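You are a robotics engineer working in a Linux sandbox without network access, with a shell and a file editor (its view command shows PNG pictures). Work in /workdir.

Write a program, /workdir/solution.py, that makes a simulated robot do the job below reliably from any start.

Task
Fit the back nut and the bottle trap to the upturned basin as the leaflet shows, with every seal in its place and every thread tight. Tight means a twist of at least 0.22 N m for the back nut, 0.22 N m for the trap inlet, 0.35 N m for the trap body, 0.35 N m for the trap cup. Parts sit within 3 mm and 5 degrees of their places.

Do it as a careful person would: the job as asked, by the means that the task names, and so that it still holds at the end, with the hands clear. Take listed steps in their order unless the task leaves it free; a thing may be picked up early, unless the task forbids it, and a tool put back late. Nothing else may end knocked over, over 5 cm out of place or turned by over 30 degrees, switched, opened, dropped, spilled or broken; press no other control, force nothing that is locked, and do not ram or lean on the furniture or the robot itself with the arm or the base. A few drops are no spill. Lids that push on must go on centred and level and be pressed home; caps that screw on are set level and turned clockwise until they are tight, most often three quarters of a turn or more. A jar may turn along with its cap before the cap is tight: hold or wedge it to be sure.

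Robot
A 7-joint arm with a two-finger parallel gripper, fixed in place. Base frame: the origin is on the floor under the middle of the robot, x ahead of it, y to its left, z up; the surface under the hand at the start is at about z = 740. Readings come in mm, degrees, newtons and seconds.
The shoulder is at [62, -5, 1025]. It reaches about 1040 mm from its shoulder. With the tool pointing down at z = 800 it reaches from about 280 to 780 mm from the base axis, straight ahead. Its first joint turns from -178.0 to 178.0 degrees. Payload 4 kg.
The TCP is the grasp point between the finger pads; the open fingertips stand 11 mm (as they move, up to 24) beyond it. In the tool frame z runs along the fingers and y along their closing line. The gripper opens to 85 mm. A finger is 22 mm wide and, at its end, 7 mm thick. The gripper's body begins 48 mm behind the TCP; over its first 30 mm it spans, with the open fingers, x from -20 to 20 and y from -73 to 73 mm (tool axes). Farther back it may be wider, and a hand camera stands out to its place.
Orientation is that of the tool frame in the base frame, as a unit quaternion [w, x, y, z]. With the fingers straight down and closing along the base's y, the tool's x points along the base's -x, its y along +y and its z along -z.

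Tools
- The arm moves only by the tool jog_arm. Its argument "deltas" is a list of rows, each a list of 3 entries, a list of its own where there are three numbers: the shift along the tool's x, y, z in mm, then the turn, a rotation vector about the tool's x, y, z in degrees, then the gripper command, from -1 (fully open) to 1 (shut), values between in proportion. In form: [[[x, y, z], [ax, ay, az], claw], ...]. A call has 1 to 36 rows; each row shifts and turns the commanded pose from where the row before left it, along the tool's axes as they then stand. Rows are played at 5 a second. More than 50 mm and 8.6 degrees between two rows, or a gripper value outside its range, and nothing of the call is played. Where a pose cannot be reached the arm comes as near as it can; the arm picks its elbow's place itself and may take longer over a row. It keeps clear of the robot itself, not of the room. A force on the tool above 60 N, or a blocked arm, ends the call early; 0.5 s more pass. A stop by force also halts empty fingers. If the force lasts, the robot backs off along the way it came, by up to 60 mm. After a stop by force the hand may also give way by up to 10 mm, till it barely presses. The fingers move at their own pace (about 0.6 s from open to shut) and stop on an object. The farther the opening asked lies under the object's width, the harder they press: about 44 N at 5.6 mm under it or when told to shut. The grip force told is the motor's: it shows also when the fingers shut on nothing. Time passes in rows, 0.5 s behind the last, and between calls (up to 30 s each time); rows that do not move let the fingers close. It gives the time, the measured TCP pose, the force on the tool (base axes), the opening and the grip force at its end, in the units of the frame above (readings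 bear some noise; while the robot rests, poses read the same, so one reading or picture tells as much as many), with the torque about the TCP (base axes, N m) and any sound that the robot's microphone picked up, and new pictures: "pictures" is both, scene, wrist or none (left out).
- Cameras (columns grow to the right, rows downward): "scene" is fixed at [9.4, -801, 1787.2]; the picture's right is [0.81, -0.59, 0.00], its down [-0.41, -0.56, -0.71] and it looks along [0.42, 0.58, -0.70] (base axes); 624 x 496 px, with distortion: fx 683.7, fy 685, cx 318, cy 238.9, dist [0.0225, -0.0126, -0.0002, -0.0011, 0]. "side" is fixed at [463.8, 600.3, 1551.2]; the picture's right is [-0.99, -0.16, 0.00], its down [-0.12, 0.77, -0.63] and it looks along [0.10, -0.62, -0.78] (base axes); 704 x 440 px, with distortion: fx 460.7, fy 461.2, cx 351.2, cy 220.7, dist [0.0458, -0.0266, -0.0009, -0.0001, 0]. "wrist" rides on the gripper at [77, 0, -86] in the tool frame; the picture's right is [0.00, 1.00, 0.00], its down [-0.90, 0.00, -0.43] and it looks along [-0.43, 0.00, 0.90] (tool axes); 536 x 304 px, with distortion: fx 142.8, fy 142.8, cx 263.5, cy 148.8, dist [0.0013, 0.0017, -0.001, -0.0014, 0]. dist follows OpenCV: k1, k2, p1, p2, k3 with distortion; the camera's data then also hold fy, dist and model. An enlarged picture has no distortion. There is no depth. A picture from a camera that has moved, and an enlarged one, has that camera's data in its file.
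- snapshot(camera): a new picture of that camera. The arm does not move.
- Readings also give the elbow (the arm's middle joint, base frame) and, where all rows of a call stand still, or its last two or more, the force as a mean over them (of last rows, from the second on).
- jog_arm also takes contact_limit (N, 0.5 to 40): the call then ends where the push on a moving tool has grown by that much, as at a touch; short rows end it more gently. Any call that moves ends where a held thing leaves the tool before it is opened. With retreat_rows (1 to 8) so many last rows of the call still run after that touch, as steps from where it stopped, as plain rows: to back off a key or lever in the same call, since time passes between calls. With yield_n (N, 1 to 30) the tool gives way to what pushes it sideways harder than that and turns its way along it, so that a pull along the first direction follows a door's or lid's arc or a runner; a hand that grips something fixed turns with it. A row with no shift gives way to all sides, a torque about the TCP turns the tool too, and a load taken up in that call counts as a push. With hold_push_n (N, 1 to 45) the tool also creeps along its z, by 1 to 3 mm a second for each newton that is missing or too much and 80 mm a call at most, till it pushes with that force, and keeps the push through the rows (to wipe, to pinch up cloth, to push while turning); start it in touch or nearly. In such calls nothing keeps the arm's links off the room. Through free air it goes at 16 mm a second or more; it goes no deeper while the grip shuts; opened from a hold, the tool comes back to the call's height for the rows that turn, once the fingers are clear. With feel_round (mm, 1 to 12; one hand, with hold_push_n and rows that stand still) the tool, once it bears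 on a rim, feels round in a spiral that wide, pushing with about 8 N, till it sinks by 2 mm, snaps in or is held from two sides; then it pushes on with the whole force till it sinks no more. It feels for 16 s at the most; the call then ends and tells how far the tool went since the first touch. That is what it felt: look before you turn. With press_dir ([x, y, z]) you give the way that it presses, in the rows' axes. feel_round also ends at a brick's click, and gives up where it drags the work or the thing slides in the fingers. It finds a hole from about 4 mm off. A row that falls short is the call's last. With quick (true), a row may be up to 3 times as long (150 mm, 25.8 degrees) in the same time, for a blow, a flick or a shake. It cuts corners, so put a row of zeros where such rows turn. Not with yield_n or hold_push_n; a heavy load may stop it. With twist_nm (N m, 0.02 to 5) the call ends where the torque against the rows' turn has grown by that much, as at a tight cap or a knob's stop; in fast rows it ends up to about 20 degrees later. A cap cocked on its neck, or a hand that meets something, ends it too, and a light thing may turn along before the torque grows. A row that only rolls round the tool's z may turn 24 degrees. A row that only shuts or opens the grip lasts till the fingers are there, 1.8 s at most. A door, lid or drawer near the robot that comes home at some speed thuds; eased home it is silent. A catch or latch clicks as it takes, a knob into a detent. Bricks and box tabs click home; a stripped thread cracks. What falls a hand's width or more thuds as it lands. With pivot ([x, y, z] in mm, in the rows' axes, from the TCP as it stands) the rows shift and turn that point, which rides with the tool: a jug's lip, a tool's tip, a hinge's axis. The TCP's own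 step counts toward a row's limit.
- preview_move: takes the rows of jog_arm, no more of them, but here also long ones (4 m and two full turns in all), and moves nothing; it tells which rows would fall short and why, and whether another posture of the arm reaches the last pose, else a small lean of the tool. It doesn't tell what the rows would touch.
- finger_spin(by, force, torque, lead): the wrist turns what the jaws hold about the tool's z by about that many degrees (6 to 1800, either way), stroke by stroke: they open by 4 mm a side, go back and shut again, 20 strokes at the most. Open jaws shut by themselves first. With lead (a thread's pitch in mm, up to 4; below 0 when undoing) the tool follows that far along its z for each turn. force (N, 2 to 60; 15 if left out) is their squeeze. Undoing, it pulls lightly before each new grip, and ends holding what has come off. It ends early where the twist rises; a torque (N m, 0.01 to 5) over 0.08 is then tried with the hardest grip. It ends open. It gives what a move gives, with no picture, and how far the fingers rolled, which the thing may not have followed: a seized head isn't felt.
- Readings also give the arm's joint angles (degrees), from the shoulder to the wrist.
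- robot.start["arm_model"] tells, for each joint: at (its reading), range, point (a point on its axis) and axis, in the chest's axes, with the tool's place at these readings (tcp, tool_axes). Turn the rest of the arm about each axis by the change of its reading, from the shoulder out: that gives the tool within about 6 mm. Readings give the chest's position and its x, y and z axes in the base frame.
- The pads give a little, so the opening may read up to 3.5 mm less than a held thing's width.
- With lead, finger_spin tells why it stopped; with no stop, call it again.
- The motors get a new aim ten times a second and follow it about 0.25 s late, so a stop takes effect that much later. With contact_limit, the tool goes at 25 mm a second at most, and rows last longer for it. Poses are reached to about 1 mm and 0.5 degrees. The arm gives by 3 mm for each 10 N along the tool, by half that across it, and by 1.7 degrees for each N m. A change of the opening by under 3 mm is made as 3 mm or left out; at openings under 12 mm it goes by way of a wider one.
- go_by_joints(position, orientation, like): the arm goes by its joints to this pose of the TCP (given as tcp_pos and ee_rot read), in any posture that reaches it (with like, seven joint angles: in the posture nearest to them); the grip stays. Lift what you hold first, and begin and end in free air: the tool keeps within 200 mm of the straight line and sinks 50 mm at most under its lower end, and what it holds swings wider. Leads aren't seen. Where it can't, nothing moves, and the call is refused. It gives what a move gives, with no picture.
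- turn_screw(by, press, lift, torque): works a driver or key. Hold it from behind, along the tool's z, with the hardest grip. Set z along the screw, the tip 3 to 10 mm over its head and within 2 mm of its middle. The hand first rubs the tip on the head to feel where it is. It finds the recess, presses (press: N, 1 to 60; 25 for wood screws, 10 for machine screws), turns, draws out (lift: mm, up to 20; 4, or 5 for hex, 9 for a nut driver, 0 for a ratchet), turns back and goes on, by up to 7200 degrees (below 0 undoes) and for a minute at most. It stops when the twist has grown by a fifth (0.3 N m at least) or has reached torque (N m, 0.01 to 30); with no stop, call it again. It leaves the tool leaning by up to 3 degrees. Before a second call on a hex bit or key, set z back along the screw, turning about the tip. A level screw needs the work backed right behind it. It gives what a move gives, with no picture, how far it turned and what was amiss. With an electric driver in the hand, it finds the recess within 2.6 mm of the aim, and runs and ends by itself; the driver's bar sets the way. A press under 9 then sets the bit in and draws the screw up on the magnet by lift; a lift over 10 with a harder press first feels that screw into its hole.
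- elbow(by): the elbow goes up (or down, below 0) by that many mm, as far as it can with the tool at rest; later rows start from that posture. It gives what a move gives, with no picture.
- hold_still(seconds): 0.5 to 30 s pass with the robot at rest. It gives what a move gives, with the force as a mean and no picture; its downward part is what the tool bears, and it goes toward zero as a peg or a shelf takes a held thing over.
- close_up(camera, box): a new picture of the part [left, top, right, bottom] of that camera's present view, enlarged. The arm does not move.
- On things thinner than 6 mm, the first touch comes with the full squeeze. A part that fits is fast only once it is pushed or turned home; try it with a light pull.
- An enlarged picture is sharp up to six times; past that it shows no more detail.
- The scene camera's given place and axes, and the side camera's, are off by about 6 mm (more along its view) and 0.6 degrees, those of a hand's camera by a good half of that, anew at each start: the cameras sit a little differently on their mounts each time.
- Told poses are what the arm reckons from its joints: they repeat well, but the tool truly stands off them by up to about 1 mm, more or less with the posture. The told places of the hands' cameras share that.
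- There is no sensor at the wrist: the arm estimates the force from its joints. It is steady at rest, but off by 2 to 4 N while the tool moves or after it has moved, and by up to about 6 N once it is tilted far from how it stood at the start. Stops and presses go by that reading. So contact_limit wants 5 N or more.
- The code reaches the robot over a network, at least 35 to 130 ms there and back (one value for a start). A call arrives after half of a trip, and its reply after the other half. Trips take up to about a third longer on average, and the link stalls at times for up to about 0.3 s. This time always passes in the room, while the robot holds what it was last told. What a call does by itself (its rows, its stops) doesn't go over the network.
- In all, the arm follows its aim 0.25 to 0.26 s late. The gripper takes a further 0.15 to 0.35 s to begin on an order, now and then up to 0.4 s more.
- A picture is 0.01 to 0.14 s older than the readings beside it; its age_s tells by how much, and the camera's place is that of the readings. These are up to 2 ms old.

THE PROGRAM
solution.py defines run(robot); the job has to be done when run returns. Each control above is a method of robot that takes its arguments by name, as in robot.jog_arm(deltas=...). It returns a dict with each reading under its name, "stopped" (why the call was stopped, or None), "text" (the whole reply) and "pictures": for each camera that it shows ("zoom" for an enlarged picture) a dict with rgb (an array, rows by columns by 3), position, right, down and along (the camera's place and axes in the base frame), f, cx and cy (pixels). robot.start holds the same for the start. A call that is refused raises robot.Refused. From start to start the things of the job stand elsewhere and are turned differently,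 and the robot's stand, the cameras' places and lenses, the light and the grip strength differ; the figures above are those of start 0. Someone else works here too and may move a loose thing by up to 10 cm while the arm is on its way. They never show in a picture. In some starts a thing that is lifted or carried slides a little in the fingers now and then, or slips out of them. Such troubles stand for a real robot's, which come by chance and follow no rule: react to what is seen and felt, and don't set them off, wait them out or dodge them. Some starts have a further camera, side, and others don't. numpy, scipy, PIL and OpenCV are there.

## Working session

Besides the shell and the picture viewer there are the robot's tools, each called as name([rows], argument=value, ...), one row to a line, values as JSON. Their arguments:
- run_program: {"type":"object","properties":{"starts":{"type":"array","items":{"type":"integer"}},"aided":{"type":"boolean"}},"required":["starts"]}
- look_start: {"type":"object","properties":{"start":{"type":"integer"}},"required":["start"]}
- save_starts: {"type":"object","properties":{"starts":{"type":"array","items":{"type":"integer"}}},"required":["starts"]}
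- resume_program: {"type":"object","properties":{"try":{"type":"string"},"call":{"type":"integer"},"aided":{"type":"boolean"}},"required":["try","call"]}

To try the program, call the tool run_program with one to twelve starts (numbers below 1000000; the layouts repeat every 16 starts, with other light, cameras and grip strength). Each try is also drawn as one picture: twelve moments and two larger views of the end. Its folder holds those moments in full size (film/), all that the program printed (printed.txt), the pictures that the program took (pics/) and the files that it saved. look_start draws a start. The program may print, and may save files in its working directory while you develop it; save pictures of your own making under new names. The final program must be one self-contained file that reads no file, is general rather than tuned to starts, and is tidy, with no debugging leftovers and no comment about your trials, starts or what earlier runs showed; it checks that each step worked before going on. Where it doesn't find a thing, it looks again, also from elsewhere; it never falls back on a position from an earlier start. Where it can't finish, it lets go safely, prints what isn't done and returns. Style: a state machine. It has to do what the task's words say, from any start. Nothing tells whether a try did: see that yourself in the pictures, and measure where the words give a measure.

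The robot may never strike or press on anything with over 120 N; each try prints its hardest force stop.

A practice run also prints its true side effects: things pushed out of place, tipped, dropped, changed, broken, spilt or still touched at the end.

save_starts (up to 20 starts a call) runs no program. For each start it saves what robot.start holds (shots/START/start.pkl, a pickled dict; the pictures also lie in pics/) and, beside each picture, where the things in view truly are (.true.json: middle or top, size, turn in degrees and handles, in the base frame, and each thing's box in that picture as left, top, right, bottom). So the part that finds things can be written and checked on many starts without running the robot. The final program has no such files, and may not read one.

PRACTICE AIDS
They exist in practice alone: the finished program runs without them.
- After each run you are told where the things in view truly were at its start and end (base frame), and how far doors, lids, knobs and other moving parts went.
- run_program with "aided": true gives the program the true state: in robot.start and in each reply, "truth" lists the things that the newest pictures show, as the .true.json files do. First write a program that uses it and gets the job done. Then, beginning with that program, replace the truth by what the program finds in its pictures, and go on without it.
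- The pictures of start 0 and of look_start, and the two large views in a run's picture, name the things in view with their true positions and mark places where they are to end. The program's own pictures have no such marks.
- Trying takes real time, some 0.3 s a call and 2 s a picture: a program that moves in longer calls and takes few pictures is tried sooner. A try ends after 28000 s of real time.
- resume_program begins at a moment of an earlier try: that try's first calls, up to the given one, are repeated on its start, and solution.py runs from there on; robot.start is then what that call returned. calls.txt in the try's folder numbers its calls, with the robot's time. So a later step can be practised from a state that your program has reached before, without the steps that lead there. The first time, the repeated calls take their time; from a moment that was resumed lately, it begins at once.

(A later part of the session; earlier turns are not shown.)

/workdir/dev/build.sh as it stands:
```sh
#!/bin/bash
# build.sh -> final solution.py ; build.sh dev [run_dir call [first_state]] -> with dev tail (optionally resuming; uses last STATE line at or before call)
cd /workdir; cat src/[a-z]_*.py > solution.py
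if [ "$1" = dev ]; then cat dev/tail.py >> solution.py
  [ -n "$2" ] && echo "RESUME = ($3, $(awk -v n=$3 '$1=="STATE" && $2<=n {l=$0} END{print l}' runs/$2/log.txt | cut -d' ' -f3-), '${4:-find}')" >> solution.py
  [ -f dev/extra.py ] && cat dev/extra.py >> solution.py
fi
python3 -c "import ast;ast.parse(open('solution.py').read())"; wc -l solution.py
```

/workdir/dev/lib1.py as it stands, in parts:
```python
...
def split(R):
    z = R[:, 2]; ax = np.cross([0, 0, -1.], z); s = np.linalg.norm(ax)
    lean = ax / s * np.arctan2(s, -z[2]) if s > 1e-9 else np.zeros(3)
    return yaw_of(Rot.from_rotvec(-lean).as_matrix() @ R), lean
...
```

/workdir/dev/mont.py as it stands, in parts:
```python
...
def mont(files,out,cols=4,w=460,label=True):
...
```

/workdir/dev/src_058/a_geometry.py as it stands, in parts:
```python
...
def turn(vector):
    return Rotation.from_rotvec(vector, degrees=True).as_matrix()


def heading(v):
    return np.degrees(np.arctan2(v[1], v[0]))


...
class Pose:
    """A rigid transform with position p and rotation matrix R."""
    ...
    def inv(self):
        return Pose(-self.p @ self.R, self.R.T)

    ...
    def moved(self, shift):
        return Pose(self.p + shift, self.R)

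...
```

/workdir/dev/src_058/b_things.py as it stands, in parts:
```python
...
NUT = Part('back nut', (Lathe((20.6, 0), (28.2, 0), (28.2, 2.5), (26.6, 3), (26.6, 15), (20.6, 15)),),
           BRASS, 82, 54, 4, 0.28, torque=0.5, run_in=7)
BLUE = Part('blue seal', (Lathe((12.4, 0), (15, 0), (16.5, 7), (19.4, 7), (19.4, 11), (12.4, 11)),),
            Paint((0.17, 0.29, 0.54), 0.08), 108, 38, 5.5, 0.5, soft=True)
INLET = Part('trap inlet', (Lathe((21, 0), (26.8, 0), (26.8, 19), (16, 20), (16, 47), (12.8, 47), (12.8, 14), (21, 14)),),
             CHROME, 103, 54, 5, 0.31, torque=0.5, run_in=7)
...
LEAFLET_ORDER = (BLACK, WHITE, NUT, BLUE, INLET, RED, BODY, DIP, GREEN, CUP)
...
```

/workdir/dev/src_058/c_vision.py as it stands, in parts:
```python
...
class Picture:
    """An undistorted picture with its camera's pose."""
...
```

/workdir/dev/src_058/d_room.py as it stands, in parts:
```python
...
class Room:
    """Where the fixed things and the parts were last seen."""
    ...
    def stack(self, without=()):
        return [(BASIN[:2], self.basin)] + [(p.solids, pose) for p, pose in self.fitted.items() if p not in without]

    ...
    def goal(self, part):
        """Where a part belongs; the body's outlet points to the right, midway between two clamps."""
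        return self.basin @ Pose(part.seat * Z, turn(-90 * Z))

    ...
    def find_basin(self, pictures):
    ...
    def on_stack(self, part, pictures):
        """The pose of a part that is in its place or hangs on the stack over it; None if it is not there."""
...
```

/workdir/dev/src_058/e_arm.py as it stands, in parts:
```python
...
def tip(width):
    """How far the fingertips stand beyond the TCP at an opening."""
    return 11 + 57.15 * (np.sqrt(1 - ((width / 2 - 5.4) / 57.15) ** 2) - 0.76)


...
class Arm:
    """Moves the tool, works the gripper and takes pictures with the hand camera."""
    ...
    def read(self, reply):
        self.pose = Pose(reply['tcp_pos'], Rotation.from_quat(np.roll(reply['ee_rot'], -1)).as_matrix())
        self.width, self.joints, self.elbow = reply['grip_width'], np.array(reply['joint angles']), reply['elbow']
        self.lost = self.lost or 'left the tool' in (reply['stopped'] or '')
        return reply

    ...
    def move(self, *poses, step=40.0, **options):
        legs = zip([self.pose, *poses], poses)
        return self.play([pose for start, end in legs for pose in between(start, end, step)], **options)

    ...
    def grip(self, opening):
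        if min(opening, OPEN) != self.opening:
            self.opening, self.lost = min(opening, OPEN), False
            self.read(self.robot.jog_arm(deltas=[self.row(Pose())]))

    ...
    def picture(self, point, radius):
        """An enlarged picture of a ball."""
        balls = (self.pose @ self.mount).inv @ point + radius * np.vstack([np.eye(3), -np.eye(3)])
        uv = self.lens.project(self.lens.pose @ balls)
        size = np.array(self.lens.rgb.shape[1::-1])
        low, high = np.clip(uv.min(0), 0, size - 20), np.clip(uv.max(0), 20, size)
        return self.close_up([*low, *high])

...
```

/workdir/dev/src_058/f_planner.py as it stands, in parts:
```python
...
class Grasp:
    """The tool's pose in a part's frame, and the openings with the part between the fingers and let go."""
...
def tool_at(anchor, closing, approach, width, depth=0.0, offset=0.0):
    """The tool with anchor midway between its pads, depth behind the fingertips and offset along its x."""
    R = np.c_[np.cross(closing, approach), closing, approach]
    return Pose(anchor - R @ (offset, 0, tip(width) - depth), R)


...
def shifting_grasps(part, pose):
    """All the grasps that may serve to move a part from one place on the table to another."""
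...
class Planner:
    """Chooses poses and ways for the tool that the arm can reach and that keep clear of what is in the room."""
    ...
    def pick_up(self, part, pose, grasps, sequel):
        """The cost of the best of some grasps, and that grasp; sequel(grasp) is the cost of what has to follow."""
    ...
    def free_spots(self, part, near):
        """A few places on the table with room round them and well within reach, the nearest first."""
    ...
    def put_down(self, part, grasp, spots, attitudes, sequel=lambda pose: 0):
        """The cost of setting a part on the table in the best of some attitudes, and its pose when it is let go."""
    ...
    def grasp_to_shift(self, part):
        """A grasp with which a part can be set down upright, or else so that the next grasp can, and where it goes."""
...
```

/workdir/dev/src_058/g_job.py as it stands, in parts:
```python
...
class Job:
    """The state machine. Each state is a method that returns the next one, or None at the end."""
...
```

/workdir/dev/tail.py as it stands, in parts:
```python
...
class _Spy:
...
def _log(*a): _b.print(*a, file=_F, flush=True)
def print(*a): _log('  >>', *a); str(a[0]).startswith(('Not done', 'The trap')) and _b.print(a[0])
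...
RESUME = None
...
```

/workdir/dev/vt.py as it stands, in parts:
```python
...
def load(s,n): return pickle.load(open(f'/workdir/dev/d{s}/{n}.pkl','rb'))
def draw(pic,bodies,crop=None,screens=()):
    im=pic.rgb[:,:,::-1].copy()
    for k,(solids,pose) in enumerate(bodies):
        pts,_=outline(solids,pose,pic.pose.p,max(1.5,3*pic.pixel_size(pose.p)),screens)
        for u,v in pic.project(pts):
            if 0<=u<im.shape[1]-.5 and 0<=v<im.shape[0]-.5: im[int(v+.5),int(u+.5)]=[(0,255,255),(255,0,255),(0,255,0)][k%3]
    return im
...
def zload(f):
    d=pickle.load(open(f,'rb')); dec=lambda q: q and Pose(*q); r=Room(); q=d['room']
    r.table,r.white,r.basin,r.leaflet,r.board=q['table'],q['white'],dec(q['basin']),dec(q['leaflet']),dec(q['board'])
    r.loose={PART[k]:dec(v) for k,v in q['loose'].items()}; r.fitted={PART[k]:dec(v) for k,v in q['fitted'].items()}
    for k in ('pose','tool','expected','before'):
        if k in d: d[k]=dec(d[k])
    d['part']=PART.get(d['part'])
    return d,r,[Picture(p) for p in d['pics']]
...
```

```bash
cd /workdir && ls runs/058_start105/pics | grep png | tr '\n' ' ' | sed 's/_zoom.png//g'; echo; cat dev/mont.py; grep -c close_up runs/058_start105/calls.txt; sed -n '300,462p' runs/058_start105/calls.txt | awk '{printf "%s:%s:%s ", $1,$2,substr($4,1,3)}'
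```

```text
000_scene.png 000_side.png 000_wrist.png 004 007 009 012 014 017 019 021 024 026 029 031 041 044 046 049 051 054 056 058 061 064 066 068 071 073 075 077 080 082 084 086 089 092 094 096 099 101 103 106 108 110 113 115 117 120 132 143 145 147 150 152 154 157 169 180 182 184 186 188 191 195 200 202 204 207 209 211 213 215 217 220 222 224 226 228 231 243 263 265 267 269 271 273 277 288 302 305 307 309 311 313 315 317 320 322 324 326 328 330 332 334 337 339 341 343 345 347 350 352 354 356 358 360 362 364 366 368 372 374 376 378 380 382 384 386 388 390 392 395 397 399 401 403 405 407 409 412 414 416 418 420 422 424 426 428 430 432 435 437 440 442 444 446 448 450 452 454 457 459 461 463 465 467 469 471 473 475 477 480 482 484 486 488 490 492 494 496 498 501 503 505 
import sys,cv2,numpy as np,os
def mont(files,out,cols=4,w=460,label=True):
    ims=[]
    for f in files:
        i=cv2.imread(f) if isinstance(f,str) else f
        i=cv2.resize(i,(w,int(i.shape[0]*w/i.shape[1])),interpolation=cv2.INTER_AREA if w<i.shape[1] else cv2.INTER_CUBIC)
        if label and isinstance(f,str): cv2.putText(i,os.path.basename(f)[:-4],(3,14),0,.5,(0,255,255),1)
        ims.append(i)
    rows=[]
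    for k in range(0,len(ims),cols):
        r=ims[k:k+cols];h=max(i.shape[0] for i in r)
        r=[cv2.copyMakeBorder(i,0,h-i.shape[0],0,0,0) for i in r]+[np.zeros((h,w,3),np.uint8)]*(cols-len(r))
        rows.append(np.hstack(r))
    cv2.imwrite(out,np.vstack(rows))
if __name__=='__main__':
    mont(sys.argv[3:],'/workdir/pics/v.png',int(sys.argv[1]),int(sys.argv[2]))
182
300:805.3:jog 301:805.3:clo 302:807.4:jog 303:807.4:clo 304:811.0:jog 305:811.1:clo 306:838.7:jog 307:838.8:clo 308:841.1:jog 309:841.2:clo 310:843.9:jog 311:843.9:clo 312:862.3:jog 313:862.3:clo 314:864.5:jog 315:864.6:clo 316:866.6:jog 317:866.6:clo 318:868.7:jog 319:868.7:clo 320:870.8:jog 321:870.8:clo 322:872.8:jog 323:872.9:clo 324:874.9:jog 325:875.0:clo 326:889.1:jog 327:889.1:clo 328:892.8:jog 329:892.8:clo 330:895.1:jog 331:895.1:clo 332:909.6:jog 333:910.9:jog 334:911.0:clo 335:913.5:jog 336:913.5:clo 337:916.3:jog 338:916.4:clo 339:931.2:jog 340:931.3:clo 341:933.7:jog 342:933.8:clo 343:936.3:jog 344:936.4:clo 345:938.6:jog 346:938.6:clo 347:940.6:jog 348:940.7:clo 349:949.8:jog 350:949.9:clo 351:953.3:jog 352:953.3:clo 353:956.8:jog 354:956.8:clo 355:971.0:jog 356:971.1:clo 357:973.5:jog 358:973.6:clo 359:975.9:jog 360:976.0:clo 361:978.4:jog 362:978.4:clo 363:981.2:jog 364:981.2:clo 365:991.8:jog 366:991.8:clo 367:994.0:jog 368:994.1:clo 369:998.5:jog 370:998.5:clo 371:1023.6:jog 372:1023.6:clo 373:1026.0:jog 374:1026.1:clo 375:1028.9:jog 376:1028.9:clo 377:1048.0:jog 378:1048.1:clo 379:1050.1:jog 380:1050.2:clo 381:1052.3:jog 382:1052.5:clo 383:1054.6:jog 384:1054.7:clo 385:1056.9:jog 386:1056.9:clo 387:1059.1:jog 388:1059.2:clo 389:1061.2:jog 390:1061.3:clo 391:1076.3:jog 392:1076.4:clo 393:1080.0:jog 394:1080.1:clo 395:1082.3:jog 396:1082.4:clo 397:1098.5:jog 398:1099.9:jog 399:1099.9:clo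 400:1102.3:jog 401:1102.4:clo 402:1105.0:jog 403:1105.1:clo 404:1124.9:jog 405:1125.0:clo 406:1127.6:jog 407:1127.7:clo 408:1130.2:jog 409:1130.3:clo 410:1132.7:jog 411:1132.8:clo 412:1134.8:jog 413:1134.9:clo 414:1145.9:jog 415:1146.0:clo 416:1148.8:jog 417:1148.9:clo 418:1152.3:jog 419:1152.4:clo 420:1172.4:jog 421:1172.4:clo 422:1175.4:jog 423:1175.5:clo 424:1177.9:jog 425:1177.9:clo 426:1180.3:jog 427:1180.4:clo 428:1184.0:jog 429:1184.0:clo 430:1196.8:jog 431:1196.9:clo 432:1200.5:jog 433:1200.6:clo 434:1204.2:jog 435:1204.3:clo 436:1232.8:jog 437:1233.0:clo 438:1235.0:jog 439:1235.0:clo 440:1238.7:jog 441:1238.8:clo 442:1266.0:jog 443:1266.0:clo 444:1268.2:jog 445:1268.3:clo 446:1271.1:jog 447:1271.2:clo 448:1289.8:jog 449:1289.9:clo 450:1291.9:jog 451:1292.0:clo 452:1294.0:jog 453:1294.1:clo 454:1296.3:jog 455:1296.3:clo 456:1298.4:jog 457:1298.4:clo 458:1300.5:jog 459:1300.5:clo 460:1302.5:jog 461:1302.6:clo 462:1318.8:jog 
```

```bash
cd /workdir/runs/058_start105/pics && python3 /workdir/dev/mont.py 4 330 265_zoom.png 267_zoom.png 269_zoom.png 271_zoom.png 273_zoom.png 277_zoom.png 288_zoom.png 302_zoom.png 305_zoom.png 307_zoom.png 309_zoom.png 311_zoom.png
```

```text
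(no output)
```

View /workdir/pics/v.png

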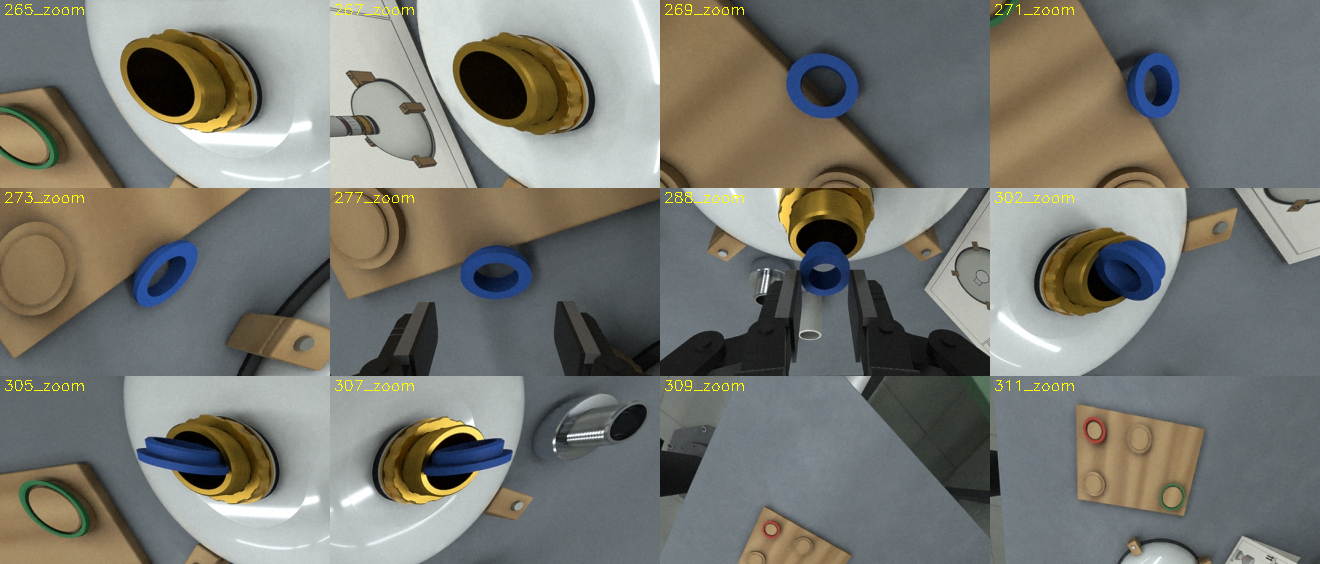

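```bash
cd /workdir && cat dev/extra_blue3.py; cat dev/dg; cat dev/lg; cat dev/vt.py; cat > dev/extra.py <<'EOF'
_fin=Job.check; _n=[0]
def _c(self):
    r=_fin(self)
    if self.part is BLUE:
        _n[0]+=1
    return None if self.part is INLET or _n[0]>0 else r
_c.__name__='check'; Job.check=_c
EOF
dev/build.sh dev
```

```text
_find=Job.find
def _exp(self):
    A,R=self.arm,self.room; S=_S[0]; P=BLUE; res={}; Job.find=_find
    R.fitted={p:R.goal(p) for p in LEAFLET_ORDER[:3]}
    def T():
        A.picture(A.pose@(30*Z),80); t=S.truth[P.name]; return np.array(t['centre'],float),t['tilt']
    V=dict(cur=(5.5,0,4),lo=(4,2.5,3),seat=(7,0,3))
    axis=level(R.basin.p); home=level(self.planner.free_spots(P,R.loose[P].p)[0]); yaw=towards(0)
    self.examine(P,R.loose[P].p); c=np.array(S.truth[P.name]['centre'],float); t=0; R.loose.pop(P)
    rng=np.random.default_rng(1)
    def machine(state):
        self.tries=0; n=''
        while P not in R.fitted and state not in (self.finish,self.report):
            n+=state.__name__[:2]+'.'
            try: state=state()
            except Trouble as e: n+='!'; state=self.after_trouble(state)
        R.fitted.pop(P); R.loose.pop(P,None); return n
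    def extract():
        for roll in (0,)*8:
            anchor=axis+12.5*yaw+(R.table+114)*Z+rng.normal(0,.4,3)*(roll==0)
            tool=min((tool_at(anchor,s*yaw,-Z,14) for s in (-1,1)),key=strain).turned(roll*np.cross(Z,yaw),anchor)
            A.grip(18.5); self.travel(tool.moved(20*Z)); A.settle(tool.moved(20*Z)); A.move(tool.moved(1.3*Z),step=6); A.settle(tool.moved(1.3*Z)); A.grip(0); w=A.width
            try: A.move(A.pose.moved(25*Z),step=5)
            except Trouble: pass
            c,t=T(); _log('EXT',roll,w,c,t)
            if c[2]>865: break
        else: raise RuntimeError('no extraction')
        down=A.pose.moved(axis+45*yaw+817*Z-c); A.move(A.pose.moved(level(down.p-A.pose.p)),down,step=10)
        for n in range(4):
            A.feel(down.moved(-12*yaw),5); A.grip(A.width+3.2); A.move(A.pose.moved(22*Z),step=6); c,t=T()
            if c[2]<820: break
            _log('EXT stuck',c,t); A.grip(0); A.move(down,step=10)
        A.move(A.pose.moved(50*Z+10*yaw)); return c,t
    try:
      for k in range(66):
        name=list(V)[k%3]; lev,up,step=V[name]; dy=(0,1.2,-1.2,.6,-.6,1.8,-1.8)[k//3%7]
        try:
            if t>6 or min(abs(c[2]-745.5),abs(c[2]-815.5))>1.6:
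                A.grip(30); R.loose[P]=Pose(c-5*Z); _log('EXP redo',c,t,machine(self.find)); c,t=extract(); continue
            c0=level(c)+(740 if c[2]<780 else 810)*Z; tool=min((tool_at(c0+lev*Z,s*towards(90),-Z,23) for s in (-1,1)),key=strain)
            A.grip(54); self.travel(tool.moved(55*Z)); A.move(tool.moved(12*Z)); A.move(tool,step=6); A.settle(tool); A.grip(23)
            goal=tool.moved(axis+(R.table+108)*Z-c0+dy*Y)
            A.move(A.pose.moved(25*Z),step=8); self.travel(goal.moved(20*Z)) if c0[2]<780 else A.move(tool.moved(58*Z),goal.moved(20*Z),step=10); A.settle(goal.moved(20*Z))
            left=A.feel(goal.moved(-3*Z))
            if up: A.move(A.pose.moved(up*Z))
            for o in np.arange(A.width+step,41,step): A.grip(o)
            A.grip(54); A.move(A.pose.moved(25*Z),step=12); c2,t2=T(); ok=t2<5 and abs(c2[2]-853.3)<1.5
            res.setdefault(name,[]).append('ok' if ok else '[%s l%.0f z%d t%d]'%(dy,left,c2[2],t2))
            if not ok:
                if np.linalg.norm(level(c2)-axis)>25: R.loose[P]=Pose(c2-5*Z)
                elif c2[2]<845: break
                _log('EXP rec',name,t2,machine(self.find if P in R.loose else self.check))
            c,t=extract()
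        except Trouble as e:
            res.setdefault(name,[]).append('X'); self.grasp=None; A.grip(54); A.move(A.pose.moved(40*Z),step=8); c,t=T()
            if np.linalg.norm(level(c)-axis)<25: machine(self.check); c,t=extract()
    finally:
      for k,v in res.items(): _log('EXP',k,' '.join(v))
Job.find=_exp
#!/bin/bash
python3 /workdir/dev/an.py "$@" | sed 's/RECOVER LET_GO/RL/g; s/{DROP at \[\([^]]*\)\]} {dropped}/DROP/g; s/SURVEY SEARCH/SS/g; s/{heard: thud[^}]*} //g; s/BEGIN SURVEY CALIBRATE SEARCH //; s/the fingers do not hold it/nohold/g; s/stopped in row [0-9]*: the held thing left[^}]*/LEFT/g; s/{the fingers met something on the way in}/{met}/g' | grep -v "#[0-9]* f p c pl k $\|#[0-9]* f p c pl T [0-9 ]*! k $\|#[0-9]* f u f p c pl k $\|^$\|The trap is fitted" | cut -c1-520
#!/bin/bash
grep -v "^STATE" /workdir/runs/$1/log.txt | cut -c1-${2:-190}
import sys,pickle,glob,time,os
src=''.join(open(f).read() for f in sorted(glob.glob('/workdir/src/[a-z]_*.py')))
exec(compile(src,'src','exec'))
sys.path.insert(0,'/workdir/dev')
from mont import mont
np.set_printoptions(precision=2,suppress=True,linewidth=170)
def load(s,n): return pickle.load(open(f'/workdir/dev/d{s}/{n}.pkl','rb'))
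def draw(pic,bodies,crop=None,screens=()):
    im=pic.rgb[:,:,::-1].copy()
    for k,(solids,pose) in enumerate(bodies):
        pts,_=outline(solids,pose,pic.pose.p,max(1.5,3*pic.pixel_size(pose.p)),screens)
        for u,v in pic.project(pts):
            if 0<=u<im.shape[1]-.5 and 0<=v<im.shape[0]-.5: im[int(v+.5),int(u+.5)]=[(0,255,255),(255,0,255),(0,255,0)][k%3]
    return im
PART={p.name:p for p in LEAFLET_ORDER}
def zload(f):
    d=pickle.load(open(f,'rb')); dec=lambda q: q and Pose(*q); r=Room(); q=d['room']
    r.table,r.white,r.basin,r.leaflet,r.board=q['table'],q['white'],dec(q['basin']),dec(q['leaflet']),dec(q['board'])
    r.loose={PART[k]:dec(v) for k,v in q['loose'].items()}; r.fitted={PART[k]:dec(v) for k,v in q['fitted'].items()}
    for k in ('pose','tool','expected','before'):
        if k in d: d[k]=dec(d[k])
    d['part']=PART.get(d['part'])
    return d,r,[Picture(p) for p in d['pics']]
def tname(p): return 'thick black washer' if p is BLACK else p.name
1792 solution.py
```

run_program(starts=[105], aided=true)

```text
start 105: the program ran to its end; ended at 620 s after 235 calls; force stops 0; side effects: none; picture: runs/059_start105/film.png
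truly, at the start (base frame, mm): thick black washer middle [496.0, 117.0, 764.0], turned -83.0 degrees; white washer middle [573.0, 227.0, 762.0], turned -83.0 degrees; blue seal middle [566.0, 75.0, 752.0], turned 24.0 degrees; red seal middle [484.0, 216.0, 762.0], turned -83.0 degrees; dip tube middle [699.0, -351.0, 770.0], turned -171.0 degrees; green seal middle [674.0, 139.0, 762.0], turned -83.0 degrees; back nut middle [714.0, 221.0, 757.0], turned 29.0 degrees; trap inlet middle [650.0, -280.0, 763.0], turned -140.0 degrees; trap body middle [496.0, -181.0, 767.0], turned 11.0 degrees; trap cup middle [641.0, -467.0, 764.0], turned -142.0 degrees
truly, at the end (base frame, mm): thick black washer middle [718.0, -100.0, 814.0], turned -110.0 degrees; white washer middle [718.0, -99.0, 820.0], turned -112.0 degrees; blue seal middle [566.0, 75.0, 752.0], turned 24.0 degrees; red seal middle [484.0, 216.0, 762.0], turned -83.0 degrees; dip tube middle [699.0, -351.0, 770.0], turned -171.0 degrees; green seal middle [674.0, 139.0, 762.0], turned -83.0 degrees; back nut middle [718.0, -100.0, 829.0], turned -19.0 degrees; trap inlet middle [650.0, -280.0, 763.0], turned -140.0 degrees; trap body middle [496.0, -181.0, 767.0], turned 11.0 degrees; trap cup middle [641.0, -467.0, 764.0], turned -142.0 degrees; leaflet middle [969.0, -119.0, 873.0], turned -94.0 degrees; seal board middle [579.0, 177.0, 751.0], turned -83.0 degrees
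calls 235 clock 620 cpu 234
```

```bash
cd /workdir && dev/lg 059_start105 | tail -32; cat > dev/extra.py <<'EOF'
RESUME[1]['fitted']=3; RESUME[1]['loose'].pop('back nut',None)
_fin=Job.check; _n=[0]
def _c(self):
    r=_fin(self); _n[0]+=1
    return None if self.part is INLET or _n[0]>0 else r
_c.__name__='check'; Job.check=_c
def _T(A,tag):
    A.picture(A.pose@(30*Z),60); t=_S[0].truth[BLUE.name]; _log('   T',tag,A.pose.inv@np.array(t['centre'],float),t['centre'],t['tilt'],'w%.1f tip%.1f'%(A.width,tip(A.width)),A.pose.p)
_g=Arm.grip
def _gg(A,o):
    _g(A,o)
    if o<60: _T(A,'grip %.1f'%o)
Arm.grip=_gg
_f=Arm.feel
def _ff(A,*a):
    r=_f(A,*a); _T(A,'feel'); return r
Arm.feel=_ff
EOF
dev/build.sh dev 059_start105 235
```

```text
    feel left [-0.4 -0.2 -2.3]
#152 t355 CHECK white w70.7 tries0 g0
    z019 on_stack [ 0.4  0.1 -0.7] 0.44 err[ 0.1 -0.9 -0.6] tilt2/0
#159 t363 FIND nut w85.0 tries0 g0
    z020 recognise nut [711.3 220.2 749.6] 0.23 err[-0.3 -0.6 -0.2] tilt18/20
#165 t375 PICK nut w85.0 tries0 g0
    grasp pitch 16 open 70 lean 8 
    z021 confirm False [0. 0. 0.] 0.00 err[-42.3  29.4   8.8] tilt18/1
  >> back nut: pick: it is no longer where it was seen
#168 t409 RECOVER nut w70.3 tries1 g0
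#168 t409 LET_GO nut w70.3 tries1 g0
#170 t412 FIND nut w76.3 tries1 g0
    z022 recognise - [713.7 220.4 756.8] None None
#177 t420 SURVEY nut w85.0 tries1 g0
#187 t464 SEARCH nut w85.0 tries1 g0
    z023 board [577.7 176.3 740.1]
    z024 recognise nut [756.7 190.5 740.1] 0.29 err[-0.3 -0.5  0.6] tilt0/0
#193 t480 FIND nut w85.0 tries1 g0
    z025 recognise nut [756.6 190.4 740.1] 0.30 err[-0.4 -0.6  0.6] tilt0/0
#199 t490 PICK nut w85.0 tries1 g0
    grasp pitch 8 open 70 lean 8 
    z026 confirm True [0.1 0.2 0. ] 0.28 err[-0.2 -0.5  0.6] tilt0/0
    feel left [ 0.1  0.4 -0.4]
#208 t502 CARRY nut w54.9 tries1 g25
    z027 in_hand [ 0.8  0.2 -0. ] [-0. -0. -0.] 0.30 err[0.1 0.2 1.9] tilt0/1 exp err[-0.7  0.   1.8] tilt0/1
#213 t508 PLACE nut w54.9 tries1 g0
    feel left [-1.1 -0.6 -4.5]
#219 t516 TIGHTEN nut w70.0 tries1 g0
     ! finger_spin  ['fingers rolled: 920.0']
     ! finger_spin  ['fingers rolled: 151.0', 'stopped: the twist at the wrist rose to the torque asked for']
#228 t611 CHECK nut w68.2 tries1 g0
    z028 on_stack [-0.5 -0.7 -0.4] 0.27 err[-0.7 -0.6  0.3] tilt2/0
1803 solution.py
```

resume_program(try="059_start105", call=235, aided=true)

```text
start 105: the program ran to its end; ended at 697 s after 51 calls; force stops 0; side effects: none; picture: runs/060_start105/film.png
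truly, at the start (base frame, mm): thick black washer middle [496.0, 117.0, 764.0], turned -83.0 degrees; white washer middle [573.0, 227.0, 762.0], turned -83.0 degrees; blue seal middle [566.0, 75.0, 752.0], turned 24.0 degrees; red seal middle [484.0, 216.0, 762.0], turned -83.0 degrees; dip tube middle [699.0, -351.0, 770.0], turned -171.0 degrees; green seal middle [674.0, 139.0, 762.0], turned -83.0 degrees; back nut middle [714.0, 221.0, 757.0], turned 29.0 degrees; trap inlet middle [650.0, -280.0, 763.0], turned -140.0 degrees; trap body middle [496.0, -181.0, 767.0], turned 11.0 degrees; trap cup middle [641.0, -467.0, 764.0], turned -142.0 degrees
truly, at the end (base frame, mm): thick black washer middle [718.0, -100.0, 814.0], turned -110.0 degrees; white washer middle [718.0, -99.0, 820.0], turned -112.0 degrees; blue seal middle [718.0, -100.0, 853.0], turned 51.0 degrees; red seal middle [484.0, 216.0, 762.0], turned -83.0 degrees; dip tube middle [699.0, -351.0, 770.0], turned -171.0 degrees; green seal middle [674.0, 139.0, 762.0], turned -83.0 degrees; back nut middle [718.0, -100.0, 829.0], turned -19.0 degrees; trap inlet middle [650.0, -280.0, 763.0], turned -140.0 degrees; trap body middle [496.0, -181.0, 767.0], turned 11.0 degrees; trap cup middle [641.0, -467.0, 764.0], turned -142.0 degrees; seal board middle [579.0, 177.0, 751.0], turned -83.0 degrees; leaflet middle [969.0, -119.0, 873.0], turned -94.0 degrees
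calls 285 clock 697 cpu 43
```

```bash
cd /workdir && dev/lg $(ls runs | tail -1)
```

```text
#235 t620 FIND blue w85.0 tries0 g0
    z001 recognise blue [565.1  77.8 747.5] 0.47 err[-0.5 -0.1  0.2] tilt32/33
#241 t628 PICK blue w85.0 tries0 g0
    grasp pitch 24 open 54 lean 14 
   T grip 54.0 [ 78.4 113.2 109.4] [566.0, 75.0, 752.0] 33 w53.9 tip20.5 [428.4  64.9 861. ]
    z002 confirm True [-0.3 -0.1  0. ] 0.44 err[-0.7 -0.2  0.2] tilt32/33
    feel left [0.8 0.  0.3]
   T feel [ 7.4  1.4 25.9] [566.0, 75.0, 752.0] 33 w53.9 tip20.5 [567.7  64.2 776.6]
   T grip 54.0 [ 7.4  1.4 25.9] [566.0, 75.0, 752.0] 33 w53.9 tip20.5 [567.7  64.2 776.6]
   T grip 23.0 [ 7.5  0.1 26.5] [565.0, 76.0, 753.0] 34 w25.2 tip24.3 [568.1  64.6 777.9]
#254 t666 CARRY blue w25.2 tries0 g3
    z003 in_hand [ 0.8 -0.   0. ] [-0.  0.  0.] 0.28 err[-0.2  0.3  0.5] tilt0/3 exp err[-0.2 -0.4  0.9] tilt0/3
#259 t672 PLACE blue w24.8 tries0 g0
    feel left [ 0.8  0.2 -7.3]
   T feel [ 8.9  2.1 28.9] [719.0, -100.0, 855.0] 5 w22.8 tip24.4 [716.8 -96.6 885. ]
   T grip 26.0 [ 9.9  1.  30.8] [718.0, -100.0, 853.0] 0 w26.2 tip24.2 [716.9 -96.6 885.2]
   T grip 29.2 [ 9.9  1.  30.8] [718.0, -100.0, 853.0] 0 w29.7 tip23.9 [716.9 -96.6 885.2]
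   T grip 32.4 [ 9.9  1.  30.8] [718.0, -100.0, 853.0] 0 w32.5 tip23.7 [716.9 -96.6 885.2]
   T grip 35.6 [ 9.9  1.  30.8] [718.0, -100.0, 853.0] 0 w35.7 tip23.3 [716.9 -96.6 885.2]
   T grip 38.8 [ 9.9  1.  30.8] [718.0, -100.0, 853.0] 0 w38.5 tip23.0 [716.9 -96.6 885.2]
   T grip 54.0 [ 9.9  1.  30.8] [718.0, -100.0, 853.0] 0 w54.2 tip20.4 [716.9 -96.6 885.2]
#278 t687 CHECK blue w54.2 tries0 g0
    z004 on_stack [ 0.3 -0.3  0.1] 0.58 err[-0.  -0.5  0.7] tilt0/0
```

```bash
cd /workdir && cat > dev/extra.py <<'EOF'
def run(robot):
    _S[:] = [_Spy(robot)]; r=_S[0]
    r.start = dict(robot.start, pictures=r.snapshot(camera='wrist')['pictures'])
    A=Arm(r); A.opening=23
    def T(tag):
        p=A.picture(A.pose@(30*Z),50); t=_S[0].truth[BLUE.name]; cv2.imwrite('q_%s.jpg'%tag,p.rgb[:,:,::-1]); _log('   T',tag,A.pose.inv@np.array(t['centre'],float),t['centre'],t['tilt'],'w%.1f tip%.1f'%(A.width,tip(A.width)),A.pose.p,A.pose.R[2],A.pose.R[:,1])
    T('a'); 
    for k in range(8):
        A.move(A.pose.moved(-2.5*Z),contact_limit=7); T('d%d'%k)
        if A.pose.p[2]<884: break
    for o in np.arange(A.width+3.2,41,3.2): A.grip(o); T('o%d'%o)
EOF
dev/build.sh dev
```

```text
1796 solution.py
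```

resume_program(try="058_start105", call=258, aided=true)

```text
start 105: the program ran to its end; ended at 707 s after 30 calls; force stops 0; side effects: none; picture: runs/061_start105/film.png
truly, at the start (base frame, mm): thick black washer middle [496.0, 117.0, 764.0], turned -83.0 degrees; white washer middle [573.0, 227.0, 762.0], turned -83.0 degrees; blue seal middle [566.0, 75.0, 752.0], turned 24.0 degrees; red seal middle [484.0, 216.0, 762.0], turned -83.0 degrees; dip tube middle [699.0, -351.0, 770.0], turned -171.0 degrees; green seal middle [674.0, 139.0, 762.0], turned -83.0 degrees; back nut middle [714.0, 221.0, 757.0], turned 29.0 degrees; trap inlet middle [650.0, -280.0, 763.0], turned -140.0 degrees; trap body middle [496.0, -181.0, 767.0], turned 11.0 degrees; trap cup middle [641.0, -467.0, 764.0], turned -142.0 degrees
truly, at the end (base frame, mm): thick black washer middle [718.0, -99.0, 814.0], turned -113.0 degrees; white washer middle [718.0, -100.0, 820.0], turned -113.0 degrees; blue seal middle [718.0, -100.0, 853.0], turned 46.0 degrees; red seal middle [484.0, 216.0, 762.0], turned -83.0 degrees; dip tube middle [699.0, -351.0, 770.0], turned -171.0 degrees; green seal middle [674.0, 139.0, 762.0], turned -83.0 degrees; back nut middle [718.0, -100.0, 829.0], turned 15.0 degrees; trap inlet middle [650.0, -280.0, 763.0], turned -140.0 degrees; trap body middle [496.0, -181.0, 767.0], turned 11.0 degrees; trap cup middle [641.0, -467.0, 764.0], turned -142.0 degrees; leaflet middle [969.0, -119.0, 873.0], turned -94.0 degrees; seal board middle [579.0, 178.0, 751.0], turned -83.0 degrees
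```

```bash
cd /workdir && dev/lg $(ls runs | tail -1)
```

```text
   T a [ 7.4 -0.7 28.6] [717.0, -103.0, 872.0] 5 w23.4 tip24.4 [717.7 -98.1 901.1] [-0.4 -0.  -0.9] [ 1.  0. -0.]
   T d0 [ 7.4 -0.7 28.8] [717.0, -103.0, 870.0] 5 w23.4 tip24.4 [717.7 -98.  899.3] [-0.4 -0.  -0.9] [ 1.  0. -0.]
   T d1 [ 7.1 -0.5 28.3] [717.0, -103.0, 868.0] 5 w23.4 tip24.4 [717.5 -98.  896.7] [-0.4 -0.  -0.9] [ 1.  0. -0.]
   T d2 [ 6.8 -0.7 28.1] [717.0, -103.0, 866.0] 5 w23.4 tip24.4 [717.7 -97.8 894.4] [-0.4 -0.  -0.9] [ 1.  0. -0.]
   T d3 [ 7.1  0.2 28.6] [718.0, -103.0, 862.0] 5 w23.4 tip24.4 [717.8 -97.9 891. ] [-0.4 -0.  -0.9] [ 1.  0. -0.]
   T d4 [ 8.  -0.8 29.1] [717.0, -102.0, 860.0] 1 w23.1 tip24.4 [717.8 -97.5 889.8] [-0.4 -0.  -0.9] [ 1.  0. -0.]
   T d5 [ 7.8 -0.4 29. ] [717.0, -101.0, 858.0] 7 w23.1 tip24.4 [717.4 -96.5 887.7] [-0.4 -0.  -0.9] [ 1.  0. -0.]
   T d6 [ 8.7 -1.6 30.5] [717.0, -100.0, 856.0] 8 w22.0 tip24.4 [718.3 -95.5 887.4] [-0.4  0.  -0.9] [1. 0. 0.]
   T d7 [11.8 -0.4 30.1] [717.0, -100.0, 853.0] 0 w21.7 tip24.5 [717.2 -98.4 885.3] [-0.4  0.  -0.9] [1. 0. 0.]
   T o24 [11.8  0.5 30.1] [718.0, -100.0, 853.0] 0 w25.2 tip24.3 [717.5 -98.4 885.3] [-0.4 -0.  -0.9] [ 1.  0. -0.]
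   T o28 [11.8  0.5 30.2] [718.0, -100.0, 853.0] 0 w28.3 tip24.0 [717.5 -98.4 885.4] [-0.4 -0.  -0.9] [ 1.  0. -0.]
   T o31 [11.8  0.5 30.2] [718.0, -100.0, 853.0] 0 w31.1 tip23.8 [717.5 -98.4 885.4] [-0.4 -0.  -0.9] [ 1.  0. -0.]
   T o34 [11.8  0.5 30.2] [718.0, -100.0, 853.0] 0 w34.3 tip23.5 [717.5 -98.4 885.4] [-0.4 -0.  -0.9] [ 1.  0. -0.]
   T o37 [11.8  0.5 30.2] [718.0, -100.0, 853.0] 0 w38.5 tip23.0 [717.5 -98.4 885.4] [-0.4 -0.  -0.9] [ 1.  0. -0.]
   T o40 [11.8  0.5 30.2] [718.0, -100.0, 853.0] 0 w41.3 tip22.6 [717.5 -98.4 885.4] [-0.4 -0.  -0.9] [ 1.  0. -0.]
```

```bash
cd /workdir && cat > dev/t35.py <<'EOF'
exec(open('/workdir/dev/vt.py').read())
import json
def pic(run,n,corr=Pose()):
    j=json.load(open(f'/workdir/runs/{run}/pics/{n:03d}_zoom.json')); j['rgb']=cv2.imread(f'/workdir/runs/{run}/pics/{n:03d}_zoom.png')[:,:,::-1].copy()
    if 'f' not in j: j['f']=j['fx']
    return Picture(j,corr)
def nums(run): return sorted(int(f[:3]) for f in os.listdir(f'/workdir/runs/{run}/pics') if f.endswith('zoom.png'))
def state(run,call):
    l=[l for l in open(f'/workdir/runs/{run}/log.txt') if l.startswith('STATE') and int(l.split()[1])<=call][-1]
    d=eval(l.split(' ',2)[2]); R=Room(); dec=lambda q:q and Pose(*q)
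    R.table,R.white,R.basin,R.leaflet,R.board=d['table'],np.array(d['white']),dec(d['basin']),dec(d['leaflet']),dec(d['board'])
    R.loose={p:dec(d['loose'][p.name]) for p in LEAFLET_ORDER if p.name in d['loose']}; R.fitted={p:R.goal(p) for p in LEAFLET_ORDER[:d['fitted']]}
    return R,dec(d['corr'])
if __name__=='__main__' and len(sys.argv)<2:
    for s in range(100,108):
        run=f'058_start{s}'; R=Room(); R.find_basin([pic(run,n) for n in nums(run)[:5]]); print(s,R.basin.p,heading(R.basin.R[:,0]))
    R,c=state('059_start105',235); R.fitted={p:R.goal(p) for p in LEAFLET_ORDER[:3]}; R.loose.pop(NUT)
    ps=[pic('058_start105',n,c) for n in (302,305,307)]
    f=R.fit
    def g(*a):
        r=f(*a); print('fit',r.pose@BLUE.middle,r.pose.tilt,r.share,r.length,r.colour); g.r=r; return r
    R.fit=g
    print(R.on_stack(BLUE,ps))
    mont([draw(p,[(BLUE.solids,g.r.pose)],screens=R.stack()) for p in ps],'/workdir/pics/v.png',3,440)
EOF
cat runs/058_start105/pics/302_zoom.json | head -c 600; echo; python3 dev/t35.py
```

```text
{"position": [652.5, 9.5, 1017.4], "right": [0.4958, -0.8684, 0.0013], "down": [-0.784, -0.447, 0.4308], "along": [-0.3735, -0.2147, -0.9025], "f": 384.4, "cx": -127.3, "cy": 339.5, "age_s": 0.025}
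100 [ 615.45 -153.53  740.  ] -0.2976504113414212
101 [ 618.45 -147.93  740.  ] -0.11878504020414478
102 [713.56 -46.79 740.  ] 0.265400489763722
103 [ 616.15 -149.08  740.  ] 0.020397524145624138
104 [671.31   2.86 740.  ] -0.1597306879954594
105 [715.16 -96.31 740.  ] 0.2983564322400952
106 [ 613.35 -104.09  740.  ] -0.0644037326991709
107 [ 622.66 -148.68  740.  ] -0.008466429557911338
fit [ 717.31 -100.33  853.46] 6.165484238354011 0.15284653 291.3333333333333 0.27170902
fit [ 720.94 -101.02  863.68] 92.35952904991244 0.27641913 379.3333333333333 0.84802926
None
```

View /workdir/pics/v.png

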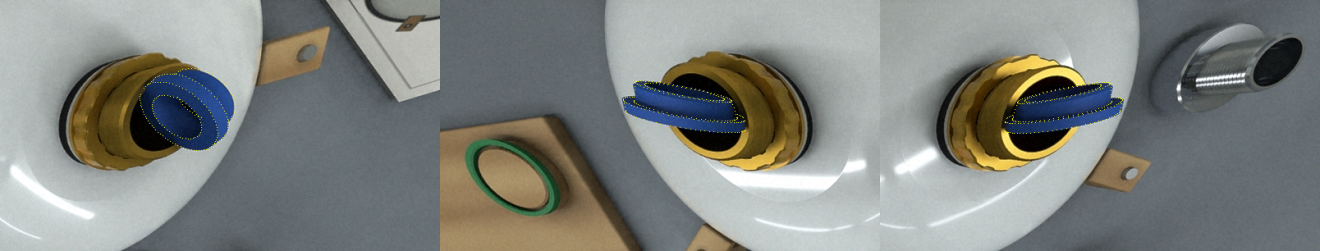

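```bash
cd /workdir && cat dev/t34.py; cat dev/ed.py; ls runs/057_start36/z041* runs/057_start42/z046* runs/057_start44/z059*
```

```text
exec(open('/workdir/dev/vt.py').read())
from multiprocessing import Pool
class A: pass
def chain(r,a,part):
    pl=Planner(r,a); o=''; t0=time.time()
    for k in range(7):
        q=r.loose[part]; g=pl.grasp_to_fit(part)
        if g: o+='fit'; break
        g,to=pl.grasp_to_shift(part)
        if not g:
            p=pl.nudge(part)
            if not p: o+='NOWAY'; break
            pl.failed.append(p[1]); o+='N%d '%heading(p[2].p-p[1].p); r.loose[part]=q.moved((p[2].p-p[1].p)*.8); continue
        o+='t%d '%to.tilt
        r.loose[part]=r.resting(part,np.eye(3),to@part.middle) if part.flat and to.tilt<60 else to
    return o+' %.0fs'%(time.time()-t0)
cases=[(BODY,180),(BODY,90),(CUP,180),(CUP,90),(INLET,180),(INLET,90),(DIP,90),(DIP,0),(NUT,180),(BLUE,180),(BLACK,0),(WHITE,0),(RED,0),(GREEN,0)]
def one(k):
    rng=np.random.default_rng(k); part,t=cases[k%len(cases)]
    d,r,P=zload(glob.glob('/workdir/runs/043_start%d/z012*.pkl'%rng.choice([5,6,8,11,14,15]))[0]); a=A(); a.pose=d['tool']
    r.fitted={p:r.goal(p) for p in LEAFLET_ORDER[:LEAFLET_ORDER.index(part)]}; r.loose={p:q for p,q in r.loose.items() if p not in r.fitted and p is not part}
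    while 1:
        c=np.array([rng.uniform(290,900),rng.uniform(-550,450),740]); R=turn(rng.uniform(0,360)*Z)@turn(t*X); q=r.resting(part,R,c); pts=q@part.skin
        g=r.gaps(np.c_[pts,0*pts[:,0]])[1:].min(initial=99)
        if r.ground(c)==r.table and g>0 and (g<6 or k%3==0): break
    r.loose[part]=q
    return '%s%d @%d,%d g%d: %s'%(part.name.split()[-1 if part.name[:4] in('trap','back','dip ') else 0],t,c[0],c[1],g,chain(r,a,part))
if __name__=='__main__':
  for x in Pool(2).imap(one,range(int(sys.argv[1]),int(sys.argv[2]))): print(x,end=' | ',flush=True)
def sub(f,a,b):
    import glob
    f=glob.glob('/workdir/src/%s_*.py'%f)[0] if len(f)==1 else f
    s=open(f).read(); assert s.count(a)==1,(f,a,s.count(a)); open(f,'w').write(s.replace(a,b))
def between(f,a,b,new):
    import glob
    f=glob.glob('/workdir/src/%s_*.py'%f)[0] if len(f)==1 else f
    s=open(f).read(); assert s.count(a)==1,(f,a,s.count(a)); i=s.index(a); j=s.index(b,i+1) if b else len(s); open(f,'w').write(s[:i]+new+s[j:])
runs/057_start36/z041_rec_inlet.jpg
runs/057_start36/z041_rec_inlet.pkl
runs/057_start42/z046_rec_inlet.jpg
runs/057_start42/z046_rec_inlet.pkl
runs/057_start44/z059_rec_inlet.jpg
runs/057_start44/z059_rec_inlet.pkl
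```

```bash
cd /workdir && cat > dev/t36.py <<'EOF'
exec(open('/workdir/dev/t34.py').read().split("if __name__")[0])
for f in ('057_start36/z041','057_start42/z046','057_start44/z059'):
    d,r,P=zload('/workdir/runs/%s_rec_inlet.pkl'%f); a=A(); a.pose=d['tool']; pl=Planner(r,a); q=r.loose[INLET]
    print(f,q@INLET.middle,q.tilt,heading(q.axis),(q@INLET.skin)[:,2].min(),r.table,r.basin.p,'spots',pl.free_spots(INLET,q.p))
    gs=shifting_grasps(INLET,q); t=time.time()
    ok=[g for g in gs if (q.R@g.tool.axis)[2]<-.42]; ok2=[g for g in ok if pl.pick_up(INLET,q,[g],lambda g:0)[1]]
    print(len(gs),len(ok),len(ok2),time.time()-t); print([(round(180-g.tool.tilt),round(180-(q@g.tool).tilt),round(abs((q@g.tool).R[2,1]),2),g.width) for g in ok2][::3])
    t=time.time(); g,to=pl.grasp_to_shift(INLET); print(g and g.tool.tilt,to and (to.p,to.tilt),time.time()-t)
    spots=pl.free_spots(INLET,q.p)
    for p in (45,55,65,75):
      for s in (1,-1):
        g=Grasp(tool_at(12*Z,s*X,turn(p*X)@-Z,54,9),54,68); print(p,s,pl.put_down(INLET,g,spots,[np.eye(3)])[0],end='; ')
    print()
EOF
python3 dev/t36.py
```

```text
057_start36/z041 [321.49  98.05 763.02] 112.69098924757712 151.23301394943883 739.1948275853306 739.6290180144144 [ 617.33 -149.57  739.63] spots []
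912 250 60 0.42774391174316406
[(165, 55, np.float64(0.48), 54), (135, 34, np.float64(0.48), 54), (145, 35, np.float64(0.26), 54), (145, 32, np.float64(0.02), 54), (165, 53, np.float64(0.22), 54), (135, 25, np.float64(0.22), 54), (105, 15, np.float64(0.22), 54), (145, 39, np.float64(0.44), 54), (115, 26, np.float64(0.44), 54), (85, 39, np.float64(0.44), 54), (55, 64, np.float64(0.44), 54), (155, 47, np.float64(0.48), 54), (125, 12, np.float64(0.02), 54), (125, 17, np.float64(0.22), 54), (155, 43, np.float64(0.22), 54), (65, 55, np.float64(0.44), 54), (95, 33, np.float64(0.44), 54), (125, 28, np.float64(0.44), 54), (155, 46, np.float64(0.44), 54), (90, 36, np.float64(0.39), np.float64(47.0))]
None None 0.9853096008300781
45 1 inf; 45 -1 inf; 55 1 inf; 55 -1 inf; 65 1 inf; 65 -1 inf; 75 1 inf; 75 -1 inf; 
057_start42/z046 [ 518.92 -322.67  763.44] 110.6278344216249 69.0423459168382 739.9544365539423 739.9290180144144 [ 618.64 -100.44  739.93] spots [array([ 498.64, -340.44,  739.93]), array([ 498.64, -420.44,  739.93]), array([ 418.64, -340.44,  739.93]), array([ 418.64, -420.44,  739.93]), array([ 418.64, -260.44,  739.93])]
912 234 56 0.3161752223968506
[(165, 57, np.float64(0.49), 54), (135, 36, np.float64(0.49), 54), (145, 37, np.float64(0.27), 54), (115, 16, np.float64(0.27), 54), (155, 44, np.float64(0.02), 54), (125, 14, np.float64(0.02), 54), (95, 16, np.float64(0.02), 54), (155, 45, np.float64(0.22), 54), (125, 19, np.float64(0.22), 54), (95, 20, np.float64(0.22), 54), (125, 20, np.float64(0.27), 54), (155, 46, np.float64(0.27), 54), (85, 26, np.float64(0.02), 54), (115, 5, np.float64(0.02), 54), (145, 34, np.float64(0.02), 54), (95, 20, np.float64(0.22), 54), (125, 19, np.float64(0.22), 54), (155, 45, np.float64(0.22), 54), (90, 21, np.float64(0.35), np.float64(47.0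))]
None None 29.338663339614868
45 1 2.9337748619476383; 45 -1 1.7094665151473933; 55 1 3.8454796705642593; 55 -1 inf; 65 1 inf; 65 -1 inf; 75 1 inf; 75 -1 inf; 
057_start44/z059 [ 411.9  -517.51  763.29] 112.04634155415526 -35.108439452130725 739.639599098989 739.8756301874778 [617.35 -98.09 739.88] spots [array([ 417.35, -458.09,  739.88]), array([ 497.35, -458.09,  739.88]), array([ 417.35, -378.09,  739.88]), array([ 497.35, -378.09,  739.88]), array([ 417.35, -298.09,  739.88])]
912 246 41 0.24292635917663574
[(125, 13, np.float64(0.02), 54), (155, 44, np.float64(0.26), 54), (125, 19, np.float64(0.26), 54), (155, 48, np.float64(0.48), 54), (125, 30, np.float64(0.48), 54), (105, 28, np.float64(0.45), 54), (95, 22, np.float64(0.22), 54), (125, 18, np.float64(0.22), 54), (125, 13, np.float64(0.02), 54), (125, 19, np.float64(0.26), 54), (155, 44, np.float64(0.26), 54), (135, 34, np.float64(0.48), 54), (90, 61, np.float64(0.38), np.float64(47.0)), (90, 36, np.float64(0.38), np.float64(47.0))]
None None 27.140857219696045
45 1 2.8086511636998868; 45 -1 1.7363102168749984; 55 1 3.702001384855098; 55 -1 inf; 65 1 inf; 65 -1 inf; 75 1 inf; 75 -1 inf; 
```

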